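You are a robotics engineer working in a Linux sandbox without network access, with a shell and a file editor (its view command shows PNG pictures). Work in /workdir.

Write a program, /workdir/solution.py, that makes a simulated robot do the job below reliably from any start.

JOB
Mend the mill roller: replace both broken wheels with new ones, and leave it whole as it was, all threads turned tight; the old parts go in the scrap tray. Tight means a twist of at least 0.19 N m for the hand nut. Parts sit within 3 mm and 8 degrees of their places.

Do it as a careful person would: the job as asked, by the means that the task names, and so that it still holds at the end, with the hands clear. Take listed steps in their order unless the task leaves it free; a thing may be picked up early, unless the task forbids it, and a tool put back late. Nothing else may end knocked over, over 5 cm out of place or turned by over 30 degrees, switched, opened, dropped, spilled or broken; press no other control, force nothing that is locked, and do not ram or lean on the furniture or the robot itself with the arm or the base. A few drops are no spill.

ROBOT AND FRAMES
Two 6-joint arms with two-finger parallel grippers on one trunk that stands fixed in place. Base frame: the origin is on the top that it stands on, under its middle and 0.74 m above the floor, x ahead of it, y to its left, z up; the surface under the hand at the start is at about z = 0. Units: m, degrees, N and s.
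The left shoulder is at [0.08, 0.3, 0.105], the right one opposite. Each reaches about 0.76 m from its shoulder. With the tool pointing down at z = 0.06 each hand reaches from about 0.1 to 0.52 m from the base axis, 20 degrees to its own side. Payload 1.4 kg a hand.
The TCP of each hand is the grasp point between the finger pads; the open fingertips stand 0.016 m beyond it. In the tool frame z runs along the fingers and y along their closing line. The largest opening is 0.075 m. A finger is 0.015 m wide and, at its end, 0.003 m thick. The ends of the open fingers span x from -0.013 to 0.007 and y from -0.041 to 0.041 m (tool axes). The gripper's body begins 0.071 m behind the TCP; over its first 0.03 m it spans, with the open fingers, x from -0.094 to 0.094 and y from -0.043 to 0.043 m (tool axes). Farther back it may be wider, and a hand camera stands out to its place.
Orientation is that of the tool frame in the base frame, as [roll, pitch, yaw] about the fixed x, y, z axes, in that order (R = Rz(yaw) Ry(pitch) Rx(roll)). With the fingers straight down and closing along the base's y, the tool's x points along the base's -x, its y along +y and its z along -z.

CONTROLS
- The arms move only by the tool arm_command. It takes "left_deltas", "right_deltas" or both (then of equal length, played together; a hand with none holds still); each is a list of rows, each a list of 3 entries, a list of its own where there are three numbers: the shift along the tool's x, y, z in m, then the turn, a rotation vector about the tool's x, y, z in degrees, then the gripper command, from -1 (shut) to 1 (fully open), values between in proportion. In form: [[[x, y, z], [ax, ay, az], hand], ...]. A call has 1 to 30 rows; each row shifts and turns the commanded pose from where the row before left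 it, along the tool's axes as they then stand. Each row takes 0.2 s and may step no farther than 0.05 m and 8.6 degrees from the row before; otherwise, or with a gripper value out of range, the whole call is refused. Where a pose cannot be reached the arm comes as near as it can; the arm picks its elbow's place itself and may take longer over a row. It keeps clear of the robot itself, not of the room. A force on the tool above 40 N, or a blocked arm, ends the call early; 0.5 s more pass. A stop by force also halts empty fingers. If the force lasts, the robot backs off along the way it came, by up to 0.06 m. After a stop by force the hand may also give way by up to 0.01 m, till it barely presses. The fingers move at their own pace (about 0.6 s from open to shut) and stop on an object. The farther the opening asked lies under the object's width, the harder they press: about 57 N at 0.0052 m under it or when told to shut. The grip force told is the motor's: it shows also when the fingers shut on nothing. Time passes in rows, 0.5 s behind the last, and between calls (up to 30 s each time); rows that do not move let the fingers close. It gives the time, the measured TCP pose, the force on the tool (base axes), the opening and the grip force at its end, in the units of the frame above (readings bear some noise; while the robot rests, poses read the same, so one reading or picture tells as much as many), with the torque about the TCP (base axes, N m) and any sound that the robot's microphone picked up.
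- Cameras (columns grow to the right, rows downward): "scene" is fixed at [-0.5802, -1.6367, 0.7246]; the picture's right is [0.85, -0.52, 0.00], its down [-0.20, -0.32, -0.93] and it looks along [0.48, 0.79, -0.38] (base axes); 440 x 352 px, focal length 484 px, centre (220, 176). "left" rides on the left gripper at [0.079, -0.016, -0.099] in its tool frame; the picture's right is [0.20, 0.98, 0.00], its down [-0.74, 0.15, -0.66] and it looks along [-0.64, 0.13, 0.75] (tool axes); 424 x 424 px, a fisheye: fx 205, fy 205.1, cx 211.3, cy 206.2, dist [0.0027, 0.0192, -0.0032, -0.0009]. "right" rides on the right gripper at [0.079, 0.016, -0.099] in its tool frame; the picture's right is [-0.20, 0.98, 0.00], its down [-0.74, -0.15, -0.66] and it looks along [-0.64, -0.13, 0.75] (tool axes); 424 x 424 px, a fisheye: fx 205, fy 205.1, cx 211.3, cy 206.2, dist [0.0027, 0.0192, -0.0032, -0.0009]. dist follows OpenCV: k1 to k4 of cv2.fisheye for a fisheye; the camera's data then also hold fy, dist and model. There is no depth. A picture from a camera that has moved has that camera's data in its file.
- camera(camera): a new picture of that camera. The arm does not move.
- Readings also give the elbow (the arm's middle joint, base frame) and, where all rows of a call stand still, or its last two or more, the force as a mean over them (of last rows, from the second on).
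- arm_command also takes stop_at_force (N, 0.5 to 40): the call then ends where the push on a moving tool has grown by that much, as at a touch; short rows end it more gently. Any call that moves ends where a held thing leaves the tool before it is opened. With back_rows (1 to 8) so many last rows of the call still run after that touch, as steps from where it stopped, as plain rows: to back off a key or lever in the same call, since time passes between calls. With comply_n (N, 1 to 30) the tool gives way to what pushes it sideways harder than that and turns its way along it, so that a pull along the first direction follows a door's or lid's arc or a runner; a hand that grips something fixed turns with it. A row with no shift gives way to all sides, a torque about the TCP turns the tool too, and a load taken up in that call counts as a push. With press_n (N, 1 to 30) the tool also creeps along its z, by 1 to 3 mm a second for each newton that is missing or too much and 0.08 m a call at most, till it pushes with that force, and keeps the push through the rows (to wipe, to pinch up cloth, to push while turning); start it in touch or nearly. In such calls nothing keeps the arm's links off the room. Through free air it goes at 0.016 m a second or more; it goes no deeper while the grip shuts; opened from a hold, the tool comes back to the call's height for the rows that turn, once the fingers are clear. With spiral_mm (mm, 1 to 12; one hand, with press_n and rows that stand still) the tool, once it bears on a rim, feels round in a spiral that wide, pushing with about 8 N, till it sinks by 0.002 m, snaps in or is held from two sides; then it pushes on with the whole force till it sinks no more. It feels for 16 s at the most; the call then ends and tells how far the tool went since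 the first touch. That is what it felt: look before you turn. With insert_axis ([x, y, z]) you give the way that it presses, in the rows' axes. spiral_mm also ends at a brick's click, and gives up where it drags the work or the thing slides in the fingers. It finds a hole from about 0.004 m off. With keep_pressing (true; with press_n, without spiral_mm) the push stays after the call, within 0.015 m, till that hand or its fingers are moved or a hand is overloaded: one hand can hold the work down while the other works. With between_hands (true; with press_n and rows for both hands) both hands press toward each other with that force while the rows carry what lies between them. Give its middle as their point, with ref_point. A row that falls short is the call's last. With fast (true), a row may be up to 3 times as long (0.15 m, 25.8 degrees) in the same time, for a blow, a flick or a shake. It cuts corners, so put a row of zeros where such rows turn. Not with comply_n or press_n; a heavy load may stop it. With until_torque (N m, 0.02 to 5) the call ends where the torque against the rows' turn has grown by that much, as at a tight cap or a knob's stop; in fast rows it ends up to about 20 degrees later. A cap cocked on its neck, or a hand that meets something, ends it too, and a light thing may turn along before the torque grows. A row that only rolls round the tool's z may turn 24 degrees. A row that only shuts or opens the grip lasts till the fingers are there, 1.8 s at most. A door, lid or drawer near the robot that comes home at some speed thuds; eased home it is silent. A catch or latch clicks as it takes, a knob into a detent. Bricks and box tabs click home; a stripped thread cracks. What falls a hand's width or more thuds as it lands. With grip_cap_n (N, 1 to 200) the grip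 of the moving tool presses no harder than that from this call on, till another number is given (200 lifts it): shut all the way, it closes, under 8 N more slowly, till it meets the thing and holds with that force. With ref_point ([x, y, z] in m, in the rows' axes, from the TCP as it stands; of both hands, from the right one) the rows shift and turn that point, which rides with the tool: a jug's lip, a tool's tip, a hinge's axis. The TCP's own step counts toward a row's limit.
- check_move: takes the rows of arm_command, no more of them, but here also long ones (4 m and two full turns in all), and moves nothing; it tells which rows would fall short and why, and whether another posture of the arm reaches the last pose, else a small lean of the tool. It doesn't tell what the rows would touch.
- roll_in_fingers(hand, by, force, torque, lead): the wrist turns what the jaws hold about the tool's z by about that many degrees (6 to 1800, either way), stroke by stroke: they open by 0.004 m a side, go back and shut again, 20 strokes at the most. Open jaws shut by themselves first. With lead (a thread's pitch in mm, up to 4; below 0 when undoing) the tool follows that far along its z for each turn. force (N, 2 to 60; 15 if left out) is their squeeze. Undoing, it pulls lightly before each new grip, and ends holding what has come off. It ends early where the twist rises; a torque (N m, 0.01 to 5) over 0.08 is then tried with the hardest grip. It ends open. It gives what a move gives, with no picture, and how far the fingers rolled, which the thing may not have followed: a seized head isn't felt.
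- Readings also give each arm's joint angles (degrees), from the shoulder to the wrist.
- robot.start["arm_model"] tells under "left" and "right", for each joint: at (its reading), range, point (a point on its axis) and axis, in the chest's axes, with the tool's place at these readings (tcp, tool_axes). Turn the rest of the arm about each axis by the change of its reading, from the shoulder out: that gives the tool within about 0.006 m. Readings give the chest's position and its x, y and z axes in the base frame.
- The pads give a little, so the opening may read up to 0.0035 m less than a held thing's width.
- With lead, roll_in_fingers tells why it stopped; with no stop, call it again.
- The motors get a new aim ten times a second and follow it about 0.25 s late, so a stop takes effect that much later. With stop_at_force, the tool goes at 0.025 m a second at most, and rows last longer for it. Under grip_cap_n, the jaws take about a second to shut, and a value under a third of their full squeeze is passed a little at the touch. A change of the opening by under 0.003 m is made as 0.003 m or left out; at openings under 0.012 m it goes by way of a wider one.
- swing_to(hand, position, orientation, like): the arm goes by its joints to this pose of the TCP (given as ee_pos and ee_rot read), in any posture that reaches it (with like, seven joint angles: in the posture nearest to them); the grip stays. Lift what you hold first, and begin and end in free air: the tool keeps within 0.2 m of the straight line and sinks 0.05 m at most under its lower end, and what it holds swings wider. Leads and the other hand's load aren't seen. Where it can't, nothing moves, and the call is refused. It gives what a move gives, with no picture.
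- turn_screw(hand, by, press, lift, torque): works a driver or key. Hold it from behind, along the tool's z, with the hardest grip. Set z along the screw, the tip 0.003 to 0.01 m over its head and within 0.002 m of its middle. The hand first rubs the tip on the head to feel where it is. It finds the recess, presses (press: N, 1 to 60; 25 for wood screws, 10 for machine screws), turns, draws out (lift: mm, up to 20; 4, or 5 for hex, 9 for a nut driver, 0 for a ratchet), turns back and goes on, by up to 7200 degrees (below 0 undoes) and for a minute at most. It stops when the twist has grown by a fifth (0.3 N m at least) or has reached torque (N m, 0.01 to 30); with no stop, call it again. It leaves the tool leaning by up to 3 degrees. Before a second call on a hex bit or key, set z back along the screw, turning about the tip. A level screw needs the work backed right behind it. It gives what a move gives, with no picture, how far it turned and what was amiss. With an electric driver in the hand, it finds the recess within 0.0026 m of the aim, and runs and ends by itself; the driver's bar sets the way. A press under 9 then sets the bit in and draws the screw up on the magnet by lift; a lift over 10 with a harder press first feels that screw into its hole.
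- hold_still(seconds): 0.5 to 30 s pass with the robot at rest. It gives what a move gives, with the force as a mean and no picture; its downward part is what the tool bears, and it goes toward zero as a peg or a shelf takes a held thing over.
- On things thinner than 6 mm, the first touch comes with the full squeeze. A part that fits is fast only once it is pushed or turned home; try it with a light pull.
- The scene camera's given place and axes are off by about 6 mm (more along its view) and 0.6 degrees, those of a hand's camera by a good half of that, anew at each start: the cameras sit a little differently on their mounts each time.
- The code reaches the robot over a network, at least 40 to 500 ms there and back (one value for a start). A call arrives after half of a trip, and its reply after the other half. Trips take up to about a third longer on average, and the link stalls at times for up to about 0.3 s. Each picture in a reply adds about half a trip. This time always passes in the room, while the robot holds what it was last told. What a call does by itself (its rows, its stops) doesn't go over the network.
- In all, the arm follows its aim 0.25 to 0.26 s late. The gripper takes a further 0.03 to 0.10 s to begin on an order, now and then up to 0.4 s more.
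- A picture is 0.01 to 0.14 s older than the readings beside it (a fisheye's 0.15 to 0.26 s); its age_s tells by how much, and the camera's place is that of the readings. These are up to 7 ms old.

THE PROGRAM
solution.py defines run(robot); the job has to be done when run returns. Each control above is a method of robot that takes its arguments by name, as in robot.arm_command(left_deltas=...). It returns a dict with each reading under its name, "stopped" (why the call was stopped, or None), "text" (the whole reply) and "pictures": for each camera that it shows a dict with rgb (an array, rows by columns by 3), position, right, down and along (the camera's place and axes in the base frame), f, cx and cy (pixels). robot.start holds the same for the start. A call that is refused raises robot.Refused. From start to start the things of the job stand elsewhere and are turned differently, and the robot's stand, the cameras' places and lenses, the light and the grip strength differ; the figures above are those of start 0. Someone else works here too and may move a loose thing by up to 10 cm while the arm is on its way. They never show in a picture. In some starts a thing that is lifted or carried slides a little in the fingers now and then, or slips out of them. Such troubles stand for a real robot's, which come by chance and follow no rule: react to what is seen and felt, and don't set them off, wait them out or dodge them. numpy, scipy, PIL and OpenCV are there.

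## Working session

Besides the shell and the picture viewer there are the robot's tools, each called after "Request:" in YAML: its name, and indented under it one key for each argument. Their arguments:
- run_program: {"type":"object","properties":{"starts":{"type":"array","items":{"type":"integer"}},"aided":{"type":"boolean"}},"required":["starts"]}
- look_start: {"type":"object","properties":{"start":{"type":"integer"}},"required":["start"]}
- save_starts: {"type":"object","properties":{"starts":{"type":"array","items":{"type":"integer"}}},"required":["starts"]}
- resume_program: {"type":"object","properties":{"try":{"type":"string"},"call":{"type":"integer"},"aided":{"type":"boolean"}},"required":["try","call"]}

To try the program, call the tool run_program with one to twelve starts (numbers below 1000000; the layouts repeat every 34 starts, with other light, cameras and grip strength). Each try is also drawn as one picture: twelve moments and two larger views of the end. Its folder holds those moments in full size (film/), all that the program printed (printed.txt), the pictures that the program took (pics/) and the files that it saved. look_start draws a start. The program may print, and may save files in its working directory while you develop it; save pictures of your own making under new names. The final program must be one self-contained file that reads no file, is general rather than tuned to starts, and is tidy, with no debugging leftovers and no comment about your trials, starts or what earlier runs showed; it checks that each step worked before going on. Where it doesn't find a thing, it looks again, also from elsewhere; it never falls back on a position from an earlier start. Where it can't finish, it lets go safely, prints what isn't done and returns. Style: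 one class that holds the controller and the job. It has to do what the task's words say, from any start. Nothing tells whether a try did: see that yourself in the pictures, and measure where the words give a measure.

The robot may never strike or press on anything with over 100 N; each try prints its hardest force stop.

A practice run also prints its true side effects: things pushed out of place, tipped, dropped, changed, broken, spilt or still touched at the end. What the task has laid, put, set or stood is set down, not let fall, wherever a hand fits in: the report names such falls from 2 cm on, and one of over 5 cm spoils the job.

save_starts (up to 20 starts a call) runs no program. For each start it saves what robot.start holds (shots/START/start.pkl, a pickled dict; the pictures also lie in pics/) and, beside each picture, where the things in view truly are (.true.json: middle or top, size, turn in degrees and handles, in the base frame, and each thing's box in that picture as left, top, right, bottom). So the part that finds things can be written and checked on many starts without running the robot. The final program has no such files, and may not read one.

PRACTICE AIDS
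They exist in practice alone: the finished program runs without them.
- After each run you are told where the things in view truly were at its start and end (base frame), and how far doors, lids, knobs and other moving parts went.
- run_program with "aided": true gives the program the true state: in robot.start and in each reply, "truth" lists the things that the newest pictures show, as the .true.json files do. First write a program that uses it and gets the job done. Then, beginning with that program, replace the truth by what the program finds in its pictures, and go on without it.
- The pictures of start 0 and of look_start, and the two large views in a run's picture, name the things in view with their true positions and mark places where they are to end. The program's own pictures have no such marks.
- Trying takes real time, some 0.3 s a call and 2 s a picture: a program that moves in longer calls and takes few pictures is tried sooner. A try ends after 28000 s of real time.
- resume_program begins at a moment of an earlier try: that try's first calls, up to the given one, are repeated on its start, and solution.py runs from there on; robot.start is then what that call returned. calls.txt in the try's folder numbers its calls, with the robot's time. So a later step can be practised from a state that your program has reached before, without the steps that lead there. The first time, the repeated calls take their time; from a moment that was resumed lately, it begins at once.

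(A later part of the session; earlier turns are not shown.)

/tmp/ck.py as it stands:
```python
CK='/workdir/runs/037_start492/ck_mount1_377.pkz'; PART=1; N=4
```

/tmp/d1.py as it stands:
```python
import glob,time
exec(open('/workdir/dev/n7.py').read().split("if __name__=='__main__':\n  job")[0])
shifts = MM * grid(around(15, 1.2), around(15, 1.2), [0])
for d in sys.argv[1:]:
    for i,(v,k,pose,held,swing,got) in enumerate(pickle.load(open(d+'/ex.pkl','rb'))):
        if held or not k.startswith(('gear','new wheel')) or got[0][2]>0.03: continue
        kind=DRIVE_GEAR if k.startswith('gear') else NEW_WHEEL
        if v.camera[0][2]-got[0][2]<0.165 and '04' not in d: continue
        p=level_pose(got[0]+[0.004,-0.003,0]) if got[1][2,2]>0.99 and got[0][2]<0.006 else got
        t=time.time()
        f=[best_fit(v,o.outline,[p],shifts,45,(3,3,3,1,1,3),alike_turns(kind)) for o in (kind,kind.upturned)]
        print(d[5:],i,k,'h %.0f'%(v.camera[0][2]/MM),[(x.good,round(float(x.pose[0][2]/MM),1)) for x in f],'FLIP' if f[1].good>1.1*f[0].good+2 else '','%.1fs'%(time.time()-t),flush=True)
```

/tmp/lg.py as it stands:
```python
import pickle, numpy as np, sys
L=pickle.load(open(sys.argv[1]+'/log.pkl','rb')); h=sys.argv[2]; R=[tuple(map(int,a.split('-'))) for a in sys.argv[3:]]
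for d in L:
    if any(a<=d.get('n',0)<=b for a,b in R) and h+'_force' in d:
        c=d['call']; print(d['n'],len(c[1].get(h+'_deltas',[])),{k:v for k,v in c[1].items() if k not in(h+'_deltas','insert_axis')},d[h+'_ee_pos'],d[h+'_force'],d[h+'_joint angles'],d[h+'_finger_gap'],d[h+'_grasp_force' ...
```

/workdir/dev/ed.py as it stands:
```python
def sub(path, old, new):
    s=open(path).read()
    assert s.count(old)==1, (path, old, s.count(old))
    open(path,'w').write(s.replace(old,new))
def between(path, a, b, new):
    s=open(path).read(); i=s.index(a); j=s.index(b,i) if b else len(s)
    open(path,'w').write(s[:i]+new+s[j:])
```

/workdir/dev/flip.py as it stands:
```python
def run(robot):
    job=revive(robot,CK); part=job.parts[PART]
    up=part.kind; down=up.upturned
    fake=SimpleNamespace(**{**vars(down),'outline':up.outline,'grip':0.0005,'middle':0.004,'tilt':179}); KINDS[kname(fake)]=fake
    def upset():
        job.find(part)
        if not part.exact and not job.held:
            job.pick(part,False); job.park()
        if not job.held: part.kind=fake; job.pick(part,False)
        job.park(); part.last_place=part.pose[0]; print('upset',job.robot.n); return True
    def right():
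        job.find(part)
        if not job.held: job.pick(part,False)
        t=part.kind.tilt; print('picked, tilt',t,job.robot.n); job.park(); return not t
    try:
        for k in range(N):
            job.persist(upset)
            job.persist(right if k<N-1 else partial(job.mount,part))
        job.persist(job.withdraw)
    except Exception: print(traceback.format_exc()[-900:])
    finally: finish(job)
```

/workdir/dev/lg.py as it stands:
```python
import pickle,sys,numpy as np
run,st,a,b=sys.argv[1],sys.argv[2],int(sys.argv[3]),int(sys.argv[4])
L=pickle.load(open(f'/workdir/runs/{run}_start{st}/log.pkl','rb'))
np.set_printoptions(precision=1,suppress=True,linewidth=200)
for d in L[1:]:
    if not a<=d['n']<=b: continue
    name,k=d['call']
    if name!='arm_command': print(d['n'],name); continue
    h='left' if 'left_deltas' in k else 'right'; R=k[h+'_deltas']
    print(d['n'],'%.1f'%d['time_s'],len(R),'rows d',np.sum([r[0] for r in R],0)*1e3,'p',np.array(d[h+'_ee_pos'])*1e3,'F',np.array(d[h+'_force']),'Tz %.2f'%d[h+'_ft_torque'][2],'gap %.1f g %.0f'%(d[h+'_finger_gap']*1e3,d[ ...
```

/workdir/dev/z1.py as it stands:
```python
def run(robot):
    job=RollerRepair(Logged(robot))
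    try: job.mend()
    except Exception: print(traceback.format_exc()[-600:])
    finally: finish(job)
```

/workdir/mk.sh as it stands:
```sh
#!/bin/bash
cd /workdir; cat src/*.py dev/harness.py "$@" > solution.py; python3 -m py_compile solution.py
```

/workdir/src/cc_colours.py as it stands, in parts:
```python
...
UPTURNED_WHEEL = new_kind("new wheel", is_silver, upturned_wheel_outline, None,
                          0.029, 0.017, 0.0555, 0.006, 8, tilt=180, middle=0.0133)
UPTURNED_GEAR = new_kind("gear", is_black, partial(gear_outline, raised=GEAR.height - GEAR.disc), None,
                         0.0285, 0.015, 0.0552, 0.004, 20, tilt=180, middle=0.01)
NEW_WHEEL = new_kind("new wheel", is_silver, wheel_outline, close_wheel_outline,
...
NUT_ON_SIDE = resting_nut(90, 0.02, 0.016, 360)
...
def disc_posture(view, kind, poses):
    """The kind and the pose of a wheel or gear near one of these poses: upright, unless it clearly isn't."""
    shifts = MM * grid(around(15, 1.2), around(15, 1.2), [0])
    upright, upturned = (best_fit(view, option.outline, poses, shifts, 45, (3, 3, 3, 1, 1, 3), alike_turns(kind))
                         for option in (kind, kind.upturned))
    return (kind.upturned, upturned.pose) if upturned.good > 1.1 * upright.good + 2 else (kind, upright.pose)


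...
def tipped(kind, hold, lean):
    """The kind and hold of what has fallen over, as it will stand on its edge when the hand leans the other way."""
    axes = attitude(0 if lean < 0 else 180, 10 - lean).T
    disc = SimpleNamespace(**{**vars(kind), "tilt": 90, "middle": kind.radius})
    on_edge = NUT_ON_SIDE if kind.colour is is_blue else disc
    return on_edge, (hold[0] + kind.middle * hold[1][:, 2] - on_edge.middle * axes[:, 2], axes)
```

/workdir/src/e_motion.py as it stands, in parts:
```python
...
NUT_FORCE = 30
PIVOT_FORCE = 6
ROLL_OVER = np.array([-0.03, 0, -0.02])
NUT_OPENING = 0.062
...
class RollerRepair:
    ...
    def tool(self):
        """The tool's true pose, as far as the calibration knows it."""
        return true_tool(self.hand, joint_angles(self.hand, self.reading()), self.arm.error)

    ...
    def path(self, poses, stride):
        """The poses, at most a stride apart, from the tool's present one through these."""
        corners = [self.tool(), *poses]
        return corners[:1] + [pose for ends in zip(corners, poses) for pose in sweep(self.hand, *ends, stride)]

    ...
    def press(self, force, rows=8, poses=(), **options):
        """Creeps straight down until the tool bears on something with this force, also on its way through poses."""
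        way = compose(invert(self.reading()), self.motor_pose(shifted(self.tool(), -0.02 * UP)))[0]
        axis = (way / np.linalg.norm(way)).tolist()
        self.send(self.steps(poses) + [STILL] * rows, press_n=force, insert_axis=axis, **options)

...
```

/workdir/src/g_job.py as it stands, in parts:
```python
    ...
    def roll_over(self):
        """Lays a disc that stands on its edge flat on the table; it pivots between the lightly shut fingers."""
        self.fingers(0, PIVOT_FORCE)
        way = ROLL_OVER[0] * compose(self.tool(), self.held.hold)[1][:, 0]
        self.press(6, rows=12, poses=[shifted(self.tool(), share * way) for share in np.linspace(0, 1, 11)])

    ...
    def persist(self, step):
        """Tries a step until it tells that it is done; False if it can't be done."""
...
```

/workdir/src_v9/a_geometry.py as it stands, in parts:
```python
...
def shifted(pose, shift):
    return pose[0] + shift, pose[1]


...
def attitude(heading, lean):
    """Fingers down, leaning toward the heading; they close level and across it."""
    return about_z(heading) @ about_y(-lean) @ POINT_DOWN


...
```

Request:
resume_program:
  try: "037_start492"
  call: 377

```text
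start 492: the program ran to its end; ended at 1847 s after 542 calls; force stops 0; side effects: none; picture: runs/049_start492/film.png
truly, at the start (base frame, m): crusher wheel middle [0.225, -0.2, 0.034], turned -90.0 degrees; spacer middle [0.225, -0.2, 0.048], turned -90.0 degrees; crusher wheel middle [0.225, -0.2, 0.061], turned -90.0 degrees; spacer middle [0.225, -0.2, 0.075], turned -90.0 degrees; crusher wheel middle [0.154, -0.053, 0.009], turned -32.0 degrees; spacer middle [0.225, -0.2, 0.101], turned -90.0 degrees; crusher wheel middle [0.123, -0.166, 0.009], turned 18.0 degrees; spacer middle [0.225, -0.2, 0.128], turned -90.0 degrees; drive gear middle [0.225, -0.2, 0.141], turned -90.0 degrees; hand nut middle [0.223, -0.2, 0.163], turned -90.0 degrees; broken wheel middle [0.225, -0.2, 0.088], turned -90.0 degrees; broken wheel middle [0.225, -0.2, 0.115], turned -90.0 degrees; scrap top [0.19, -0.5, 0.004], turned -90.0 degrees; leaflet middle [0.429, -0.423, 0.133], turned -102.0 degrees; apple mill hopper middle [0.5, 0.24, 0.072], turned -82.0 degrees; scrap tray middle [0.19, -0.5, 0.015], turned -90.0 degrees
truly, at the end (base frame, m): crusher wheel middle [0.225, -0.2, 0.035], turned -90.0 degrees; spacer middle [0.225, -0.2, 0.048], turned -90.0 degrees; crusher wheel middle [0.225, -0.2, 0.061], turned -90.0 degrees; spacer middle [0.225, -0.2, 0.075], turned -90.0 degrees; crusher wheel middle [0.225, -0.2, 0.088], turned -88.0 degrees; spacer middle [0.225, -0.2, 0.102], turned -91.0 degrees; crusher wheel middle [0.225, -0.2, 0.115], turned 0.0 degrees; spacer middle [0.225, -0.2, 0.128], turned -91.0 degrees; drive gear middle [0.234, 0.034, 0.028], turned -120.0 degrees; hand nut middle [0.259, -0.055, 0.014], turned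 -165.0 degrees; leaflet middle [0.429, -0.423, 0.133], turned -102.0 degrees; scrap tray middle [0.19, -0.5, 0.015], turned -90.0 degrees; apple mill hopper middle [0.5, 0.24, 0.072], turned -82.0 degrees
upset 394
picked, tilt 90 406
picked, tilt 0 427
upset 451
picked, tilt 0 463
upset 489
Trying again: the gear is not where it was
picked, tilt 90 508
picked, tilt 0 529
upset 553
Trying again: the gear is not where it was
Trying again: the gear is not where it was
Trying again: the gear is not where it was
Trying again: the gear is not where it was
Trying again: the gear is not where it was
Trying again: the gear is not where it was
Trying again: the gear is not where it was
Trying again: the gear is not where it was
Trying again: the gear is not where it was
Trying again: the gear is not where it was
Trying again: the gear is not where it was
```

```bash
cd /workdir && grep -v "survey" runs/049_start492/trace.txt | grep "press\|take\|grasp.*lean [-4]" | cut -c1-110 | head -44;
```

```text
 378  702s grasp gear roll 6 lean 45
 380  706s grasp gear roll 6 lean 45
 385  713s take gap 55.4 at (211.2 27.1 -1.4|123.7 t0.0) hold [ 7.98  0.   15.2 ]
 390  726s press (4,) {} (87.1 58.7 -0.3|174.7 t1.2) [ 1.  -0.1  3.3]
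 392  732s press (6,) {'rows': 12} (115.8 56.4 -20.1|174.3 t2.2) [ 1.8 -1.1  6.1]
 398  744s grasp gear roll 30 lean 45
 405  755s take gap 55.6 at (121.3 55.6 -1.4|20.0 t0.0) hold [ 8.64 -0.   17.82]
 411  768s press (4,) {} (253.2 27.3 -3.5|-29.4 t1.3) [-0.2 -1.   3.7]
 413  775s press (6,) {'rows': 12} (232.7 40.8 -12.0|-28.5 t3.4) [-0.8  3.2  5.2]
 426  796s take gap 55.4 at (210.9 52.9 -3.1|-40.3 t0.0) hold [-0.25 -0.   20.19]
 431  805s press (4,) {} (169.4 -65.1 3.3|-43.0 t0.1) [-0.2  0.3 -0.8]
 434  809s grasp gear roll -18 lean 45
 436  811s grasp gear roll -18 lean 45
 441  819s take gap 55.4 at (167.1 -65.9 -0.4|-41.6 t0.0) hold [ 8.31 -0.   14.94]
 447  833s press (4,) {} (87.9 59.8 -0.8|174.4 t1.6) [-0.8 -0.1  2.7]
 449  839s press (6,) {'rows': 12} (116.9 58.0 -19.6|174.1 t2.2) [ 3.6 -0.1  5.4]
 462  860s take gap 55.1 at (122.1 58.2 3.5|1.9 t0.0) hold [ 2.19 -0.   20.  ]
 468  871s press (4,) {} (138.3 -11.1 4.4|-10.2 t0.2) [-1.3 -1.   4.5]
 471  875s grasp gear roll 5 lean 45
 473  877s grasp gear roll 5 lean 45
 480  887s take gap 55.4 at (137.0 -11.9 5.2|62.1 t0.0) hold [ 7.38 -0.   15.37]
 485  899s press (4,) {} (254.8 25.4 -3.8|-29.7 t1.5) [-1.   1.2  3.1]
 487  906s press (6,) {'rows': 12} (235.9 34.6 -5.5|-28.5 t4.7) [ 1.  -1.7  6. ]
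 500  929s grasp gear roll 1 lean 45
 507  938s take gap 55.4 at (286.0 14.3 -2.3|-34.4 t0.0) hold [11.02 -0.   18.02]
 513  952s press (4,) {} (88.0 59.6 -1.9|174.2 t1.8) [-1.2 -2.8  2.9]
 515  958s press (6,) {'rows': 12} (110.7 54.9 -7.2|173.9 t4.2) [ 0.7 -0.5  4.4]
 528  980s take gap 55.3 at (133.5 53.6 -2.0|-15.7 t0.0) hold [ 1.18  0.   20.38]
 534  990s press (4,) {} (169.3 -64.6 2.0|-31.0 t0.2) [ 0.2 -0.6 -0.3]
 537  994s grasp gear roll -24 lean 45
 539  997s grasp gear roll -24 lean 45
 544 1004s take gap 55.4 at (167.8 -64.4 -1.3|-12.5 t0.0) hold [ 9.59 -0.   14.47]
 549 1018s press (4,) {} (86.4 59.9 -0.5|174.5 t1.0) [0.6 0.  2.5]
 551 1024s press (6,) {'rows': 12} (114.4 57.9 -18.3|173.8 t1.8) [2.8 0.8 5.3]
 557 1036s grasp gear roll 28 lean 45
 564 1047s take gap 55.4 at (120.9 58.3 -1.7|-35.1 t0.0) hold [10.45  0.   18.65]
 569 1059s press (4,) {} (252.9 26.4 -3.7|-30.0 t1.2) [-0.9 -0.7  2.4]
 571 1065s press (6,) {'rows': 12} (235.3 34.8 -5.8|-29.0 t4.8) [ 0.7 -3.6  5.4]
```

```bash
cd /workdir && python3 /tmp/lg.py runs/049_start492 right 391-392 412-413 486-487 514-515 550-551 570-571 | sed 's/\[[-0-9., ]*\] \(0.0[0-9]* \)/\1/' ; grep -n "^ 45[2-9]" runs/049_start492/trace.txt | cut -c1-170; sed -i 's/got\[0\]\[2\]>0.03: continue/got[0][2]>0.03 or i>12: continue/' /tmp/d1.py; python3 /tmp/d1.py runs/049_start492
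```

```text
391 2 {'grip_cap_n': 6} [0.0987, 0.0533, 0.0419] [-0.2, -1.1, 1.3] 0.0558 8.2  
392 23 {'press_n': 6} [0.1276, 0.0511, 0.0224] [1.8, -1.1, 6.1] 0.0553 5.5  
412 2 {'grip_cap_n': 6} [0.2491, 0.0235, 0.0449] [0.2, 1.2, 2.9] 0.0559 8.6  
413 23 {'press_n': 6} [0.2275, 0.0385, 0.0372] [-0.8, 3.2, 5.2] 0.0554 5.4  
486 2 {'grip_cap_n': 6} [0.2475, 0.0236, 0.0442] [-0.2, -1.4, 3.3] 0.0558 8.7  
487 23 {'press_n': 6} [0.2273, 0.0349, 0.0432] [1.0, -1.7, 6.0] 0.0558 8.3  
514 2 {'grip_cap_n': 6} [0.0983, 0.0542, 0.0399] [-1.8, -2.6, 1.4] 0.0558 8.2  
515 23 {'press_n': 6} [0.1219, 0.0499, 0.0347] [0.7, -0.5, 4.4] 0.0553 5.4  
550 2 {'grip_cap_n': 6} [0.0986, 0.0543, 0.0402] [0.4, -1.6, 2.2] 0.0558 8.4  
551 23 {'press_n': 6} [0.1268, 0.0523, 0.0226] [2.8, 0.8, 5.3] 0.0553 5.8  
570 2 {'grip_cap_n': 6} [0.2474, 0.0236, 0.0444] [-1.9, -2.3, 1.1] 0.0558 8.0  
571 23 {'press_n': 6} [0.2281, 0.0345, 0.0429] [0.7, -3.6, 5.4] 0.0558 7.9  
28: 452  843s grasp gear roll 3 lean 15
29: 454  848s examine#8 gear exp (120.6 58.9 0.0|-15.7 t0.0) got (120.6 58.8 4.2|-15.7 t1.7) share 0.76 good 71 
30: 455  851s grasp gear roll 6 lean 15
31: 457  853s examine#9 gear exp (120.6 58.8 4.2|-15.7 t0.0) got (122.1 58.2 3.5|1.9 t1.3) share 0.73 good 69 
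049_start492 0 gear h 92 [(84, -2.2), (42, -3.9)]  1.0s
049_start492 1 gear h 58 [(51, -0.9), (46, -1.4)]  1.1s
049_start492 2 gear 180 h 155 [(66, 3.3), (86, -2.1)] FLIP 1.1s
049_start492 3 gear 180 h 63 [(59, 2.1), (84, -1.3)] FLIP 1.0s
049_start492 4 gear h 156 [(83, -2.8), (69, -8.0)]  1.0s
049_start492 5 gear h 125 [(81, -2.9), (71, -8.5)]  1.0s
049_start492 6 gear h 91 [(83, -1.2), (46, -3.0)]  1.0s
049_start492 7 gear h 61 [(52, -0.2), (41, -2.4)]  1.0s
049_start492 8 gear h 154 [(71, 4.2), (79, -2.2)]  1.0s
049_start492 9 gear h 131 [(70, 3.3), (80, -2.5)] FLIP 1.0s
049_start492 10 gear h 92 [(64, 3.8), (86, -0.8)] FLIP 1.1s
049_start492 11 gear h 65 [(57, 3.5), (85, -0.7)] FLIP 1.1s
049_start492 12 gear h 156 [(67, 2.0), (88, -3.3)] FLIP 1.0s
```

```bash
cd /workdir && python3 - <<'E'
import sys; sys.path.insert(0,'dev')
from ed import *
sub('src/e_motion.py','PIVOT_FORCE = 6\nROLL_OVER = np.array([-0.03,','PIVOT_FORCE = 4\nROLL_OVER = np.array([-0.035,')
sub('src/g_job.py','self.press(6, rows=12, poses=[shifted(self.tool(), share * way) for share in np.linspace(0, 1, 11)])','self.press(8, poses=[shifted(self.tool(), share ** 2 * way) for share in np.linspace(0, 1, 20)])')
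sub('src/cc_colours.py','upturned.good > 1.1 * upright.good + 2','upturned.good > upright.good + 3')
E
echo "CK='/workdir/runs/037_start492/ck_mount1_377.pkz'; PART=1; N=5" > /tmp/ck.py; ./mk.sh dev/z.py /tmp/ck.py dev/flip.py
```

```text
(no output)
```

Request:
resume_program:
  try: "037_start492"
  call: 377

```text
start 492: the program ran to its end; ended at 9387 s after 3921 calls; force stops 0; side effects: none; picture: runs/050_start492/film.png
truly, at the start (base frame, m): crusher wheel middle [0.225, -0.2, 0.034], turned -90.0 degrees; spacer middle [0.225, -0.2, 0.048], turned -90.0 degrees; crusher wheel middle [0.225, -0.2, 0.061], turned -90.0 degrees; spacer middle [0.225, -0.2, 0.075], turned -90.0 degrees; crusher wheel middle [0.154, -0.053, 0.009], turned -32.0 degrees; spacer middle [0.225, -0.2, 0.101], turned -90.0 degrees; crusher wheel middle [0.123, -0.166, 0.009], turned 18.0 degrees; spacer middle [0.225, -0.2, 0.128], turned -90.0 degrees; drive gear middle [0.225, -0.2, 0.141], turned -90.0 degrees; hand nut middle [0.223, -0.2, 0.163], turned -90.0 degrees; broken wheel middle [0.225, -0.2, 0.088], turned -90.0 degrees; broken wheel middle [0.225, -0.2, 0.115], turned -90.0 degrees; scrap top [0.19, -0.5, 0.004], turned -90.0 degrees; leaflet middle [0.429, -0.423, 0.133], turned -102.0 degrees; apple mill hopper middle [0.5, 0.24, 0.072], turned -82.0 degrees; scrap tray middle [0.19, -0.5, 0.015], turned -90.0 degrees
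truly, at the end (base frame, m): crusher wheel middle [0.225, -0.2, 0.035], turned -90.0 degrees; spacer middle [0.225, -0.2, 0.048], turned -90.0 degrees; crusher wheel middle [0.225, -0.2, 0.061], turned -90.0 degrees; spacer middle [0.225, -0.2, 0.075], turned -90.0 degrees; crusher wheel middle [0.225, -0.2, 0.088], turned -88.0 degrees; spacer middle [0.225, -0.2, 0.102], turned -91.0 degrees; crusher wheel middle [0.225, -0.2, 0.115], turned 0.0 degrees; spacer middle [0.225, -0.2, 0.128], turned -91.0 degrees; drive gear middle [0.09, 0.058, 0.028], turned -99.0 degrees; hand nut middle [0.259, -0.055, 0.014], turned -165.0 degrees; leaflet middle [0.429, -0.423, 0.133], turned -102.0 degrees; scrap tray middle [0.19, -0.5, 0.015], turned -90.0 degrees; apple mill hopper middle [0.5, 0.24, 0.072], turned -82.0 degrees
t was
Trying again: the gear is not where it was
Trying again: the gear is not where it was
Trying again: the gear is not where it was
Trying again: the gear is not where it was
Trying again: the gear is not where it was
Trying again: the gear is not where it was
Trying again: the gear is not where it was
Trying again: the gear is not where it was
Trying again: the gear is not where it was
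Trying again: the gear is not where it was
Trying again: the gear is not where it was
Trying again: the gear is not where it was
Trying again: the gear is not where it was
Trying again: the gear is not where it was
Trying again: the gear is not where it was
Trying again: the gear is not where it was
Trying again: the gear is not where it was
Trying again: the gear is not where it was
Trying again: the gear is not where it was
Trying again: the gear is not where it was
Trying again: the gear is not where it was
Trying again: the gear is not where it was
Trying again: the gear is not where it was
Trying again: the gear is not where it was
Trying again: the gear is not where it was
Trying again: the gear is not where it was
Trying again: the gear is not where it was
Trying again: the gear is not where it was
Trying again: the gear is not where it was
Trying again: the gear is not where it was
Trying again: the gear is not where it was
Trying again: the gear is not where it was
Trying again: the gear is not where it was
Trying again: the gear is not where it was
Trying again: the gear is not where it was
Trying again: the gear is not where it was
Trying again: the gear is not where it was
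Trying again: the gear is not where it was
Trying again: the gear is not where it was
Trying again: the gear is not where it was
Trying again: the gear is not where it was
Trying again: the gear is not where it was
Trying again: the gear is not where it was
Trying again: the gear is not where it was
Trying again: the gear is not where it was
Trying again: the gear is not where it was
Trying again: the gear is not where it was
Trying again: the gear is not where it was
Trying again: the gear is not where it was
Trying again: the gear is not where it was
Trying again: the gear is not where it was
Trying again: the gear is not where it was
Trying again: the gear is not where it was
Trying again: the gear is not where it was
Trying again: the gear is not where it was
Trying again: the gear is not where it was
Trying again: the gear is not where it was
Trying again: the gear is not where it was
```

```bash
cd /workdir && head -8 runs/050_start492/printed.txt; grep "press\|take\|SLIP" runs/050_start492/trace.txt | cut -c1-110 | head -14; python3 /tmp/lg.py runs/050_start492 right 388-420 | grep "cap_n': 4}\|press_n': 8" | sed 's/\[[-0-9., ]*\] \(0.0[0-9]* \)/\1/'
```

```text
Trying again: the gear slipped out of the fingers
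Trying again: the gear is not where it was
Trying again: the gear is not where it was
Trying again: the gear is not where it was
Trying again: the gear is not where it was
Trying again: the gear is not where it was
Trying again: the gear is not where it was
Trying again: the gear is not where it was
 387  716s take gap 55.4 at (210.8 27.5 -1.8|125.2 t0.0) hold [ 7.68  0.   15.84]
 393  730s press (4,) {} (86.6 59.8 -1.4|174.3 t2.0) [ 0.1 -0.6  3.3]
 395  735s SLIP gear (98.4 57.4 -19.4|174.2 t3.1)
394 2 {'grip_cap_n': 4} [0.0986, 0.054, 0.0413] [0.9, 1.3, 2.6] 0.0558 8.6  
395 28 {'press_n': 8} [0.1111, 0.0521, 0.0233] [2.3, 2.9, -1.5] 0.0478 0.2 stopped in row 16 (right hand): the held thing left the tool; the commanded pose is now the measured one 
```

```bash
cd /workdir && python3 - <<'E'
import sys; sys.path.insert(0,'dev')
from ed import *
sub('src/e_motion.py','PIVOT_FORCE = 4\n','PIVOT_FORCE = 6\n')
sub('src/g_job.py','self.press(8, poses=[shifted(self.tool(), share ** 2 * way) for share in np.linspace(0, 1, 20)])','self.press(6, poses=[shifted(self.tool(), share * way) for share in np.linspace(0, 1, 16)])')
sub('src/cc_colours.py','0.0555, 0.006, 8, tilt=180','0.0555, 0.007, 8, tilt=180')
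sub('src/cc_colours.py','0.0552, 0.004, 20, tilt=180','0.0552, 0.005, 20, tilt=180')
between('src/cc_colours.py','''    axes = attitude(0 if lean < 0 else 180, 10 - lean).T''','''    return on_edge,''','''    standing_disc = SimpleNamespace(**{**vars(kind), "tilt": 90, "middle": kind.radius})
    on_edge, angle = (NUT_ON_SIDE, 80) if kind.colour is is_blue else (standing_disc, 90)
    axes = (attitude(0, lean + angle) if lean < 0 else attitude(180, lean - angle)).T
''')
sub('dev/flip.py','''            job.persist(upset)
            job.persist(right if k<N-1 else partial(job.mount,part))''','''            if not (job.persist(upset) and job.persist(right if k<N-1 else partial(job.mount,part))): break''')
E
echo "CK='/workdir/runs/037_start492/ck_mount1_377.pkz'; PART=1; N=5" > /tmp/ck.py; ./mk.sh dev/z.py /tmp/ck.py dev/flip.py; rm -rf runs/050_start492/pics runs/049_start492/pics runs/04[678]_start493/pics
```

```text
(no output)
```

Request:
resume_program:
  try: "037_start492"
  call: 377

```text
start 492: the program ran to its end; ended at 1085 s after 178 calls; force stops 0; side effects: am gear is still touched; picture: runs/051_start492/film.png
truly, at the start (base frame, m): crusher wheel middle [0.225, -0.2, 0.034], turned -90.0 degrees; spacer middle [0.225, -0.2, 0.048], turned -90.0 degrees; crusher wheel middle [0.225, -0.2, 0.061], turned -90.0 degrees; spacer middle [0.225, -0.2, 0.075], turned -90.0 degrees; crusher wheel middle [0.154, -0.053, 0.009], turned -32.0 degrees; spacer middle [0.225, -0.2, 0.101], turned -90.0 degrees; crusher wheel middle [0.123, -0.166, 0.009], turned 18.0 degrees; spacer middle [0.225, -0.2, 0.128], turned -90.0 degrees; drive gear middle [0.225, -0.2, 0.141], turned -90.0 degrees; hand nut middle [0.223, -0.2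, 0.163], turned -90.0 degrees; broken wheel middle [0.225, -0.2, 0.088], turned -90.0 degrees; broken wheel middle [0.225, -0.2, 0.115], turned -90.0 degrees; scrap top [0.19, -0.5, 0.004], turned -90.0 degrees; leaflet middle [0.429, -0.423, 0.133], turned -102.0 degrees; apple mill hopper middle [0.5, 0.24, 0.072], turned -82.0 degrees; scrap tray middle [0.19, -0.5, 0.015], turned -90.0 degrees
truly, at the end (base frame, m): crusher wheel middle [0.225, -0.2, 0.035], turned -90.0 degrees; spacer middle [0.225, -0.2, 0.048], turned -90.0 degrees; crusher wheel middle [0.225, -0.2, 0.061], turned -90.0 degrees; spacer middle [0.225, -0.2, 0.075], turned -90.0 degrees; crusher wheel middle [0.225, -0.2, 0.088], turned -88.0 degrees; spacer middle [0.225, -0.2, 0.102], turned -91.0 degrees; crusher wheel middle [0.225, -0.2, 0.115], turned 0.0 degrees; spacer middle [0.225, -0.2, 0.128], turned -91.0 degrees; drive gear middle [0.333, -0.129, 0.225], turned -92.0 degrees; hand nut middle [0.259, -0.055, 0.014], turned -165.0 degrees; leaflet middle [0.429, -0.423, 0.133], turned -102.0 degrees; apple mill hopper middle [0.5, 0.24, 0.072], turned -82.0 degrees
Giving up: there is no room on the table
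Giving up: there is no room on the table
```

```bash
cd /workdir && python3 - <<'E'
import sys; sys.path.insert(0,'dev')
from ed import *
between('src/cc_colours.py','''    on_edge, angle =''','''    return on_edge,''','''    on_edge, outward = (NUT_ON_SIDE, 45) if kind.colour is is_blue else (standing_disc, 55)
    axes = (attitude(0, outward) if lean < 0 else attitude(180, -35)).T
''')
E
./mk.sh dev/z.py /tmp/ck.py dev/flip.py
```

```text
(no output)
```

Request:
resume_program:
  try: "037_start492"
  call: 377

```text
start 492: the program ran to its end; ended at 1268 s after 298 calls; force stops 0; side effects: none; picture: runs/052_start492/film.png
truly, at the start (base frame, m): crusher wheel middle [0.225, -0.2, 0.034], turned -90.0 degrees; spacer middle [0.225, -0.2, 0.048], turned -90.0 degrees; crusher wheel middle [0.225, -0.2, 0.061], turned -90.0 degrees; spacer middle [0.225, -0.2, 0.075], turned -90.0 degrees; crusher wheel middle [0.154, -0.053, 0.009], turned -32.0 degrees; spacer middle [0.225, -0.2, 0.101], turned -90.0 degrees; crusher wheel middle [0.123, -0.166, 0.009], turned 18.0 degrees; spacer middle [0.225, -0.2, 0.128], turned -90.0 degrees; drive gear middle [0.225, -0.2, 0.141], turned -90.0 degrees; hand nut middle [0.223, -0.2, 0.163], turned -90.0 degrees; broken wheel middle [0.225, -0.2, 0.088], turned -90.0 degrees; broken wheel middle [0.225, -0.2, 0.115], turned -90.0 degrees; scrap top [0.19, -0.5, 0.004], turned -90.0 degrees; leaflet middle [0.429, -0.423, 0.133], turned -102.0 degrees; apple mill hopper middle [0.5, 0.24, 0.072], turned -82.0 degrees; scrap tray middle [0.19, -0.5, 0.015], turned -90.0 degrees
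truly, at the end (base frame, m): crusher wheel middle [0.225, -0.2, 0.034], turned -90.0 degrees; spacer middle [0.225, -0.2, 0.048], turned -90.0 degrees; crusher wheel middle [0.225, -0.2, 0.061], turned -90.0 degrees; spacer middle [0.225, -0.2, 0.075], turned -90.0 degrees; crusher wheel middle [0.225, -0.2, 0.088], turned -88.0 degrees; spacer middle [0.225, -0.2, 0.101], turned -91.0 degrees; crusher wheel middle [0.225, -0.2, 0.115], turned 0.0 degrees; spacer middle [0.225, -0.2, 0.128], turned -91.0 degrees; drive gear middle [0.225, -0.2, 0.141], turned -89.0 degrees; hand nut middle [0.259, -0.055, 0.014], turned -165.0 degrees; leaflet middle [0.429, -0.423, 0.133], turned -102.0 degrees; scrap tray middle [0.19, -0.5, 0.015], turned -90.0 degrees; apple mill hopper middle [0.5, 0.24, 0.072], turned -82.0 degrees
upset 394
picked, tilt 90 405
picked, tilt 0 425
upset 452
picked, tilt 90 464
picked, tilt 0 485
upset 512
picked, tilt 90 524
picked, tilt 0 544
upset 568
picked, tilt 90 580
picked, tilt 0 601
Trying again: the arm does not get to a pose
upset 632
```

```bash
cd /workdir && tail -8 runs/052_start492/trace.txt | cut -c1-160; cat src/*.py > /tmp/final.py; python3 dev/lint.py /tmp/final.py; cp -r src src_v10; ./mk.sh dev/z.py dev/z1.py; rm -rf runs/052_start492/pics; df -h /workdir | tail -1
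```

```text
 653 1227s grasp gear roll -2 lean 15
 655 1233s examine#30 gear exp (210.8 53.3 0.0|41.0 t0.0) got (210.8 53.3 -3.1|41.0 t1.0) share 0.94 good 88 
 656 1236s grasp gear roll 4 lean 15
 658 1238s examine#31 gear exp (210.8 53.3 -3.1|41.0 t0.0) got (208.7 53.6 -3.1|41.3 t1.4) share 0.86 good 82 
 660 1242s take gap 55.0 at (208.7 53.6 -3.1|41.3 t0.0) hold [ 0.04 -0.   19.18]
 663 1249s examine#32 gear HELD (229.2 -199.4 168.7|0.5 t0.1) got (228.2 -199.5 169.6|1.0 t2.1) share 0.82 good 67 
 670 1260s press (6,) {'rows': 10} (233.7 -197.3 140.9|0.6 t0.6) [0.1 0.9 0.7]
 671 1262s press (6,) {} (233.4 -197.2 132.6|0.6 t0.5) [0.4 0.3 5.1]
unused: ['__init__']
dups: []
unused in finger_outline {'eye'}
unused in upturned_wheel_outline {'eye'}
unused in broken_wheel_outline {'eye'}
1877 lines; long: []
[]
/dev/vda        252G  4.2G   77G   6% /
```

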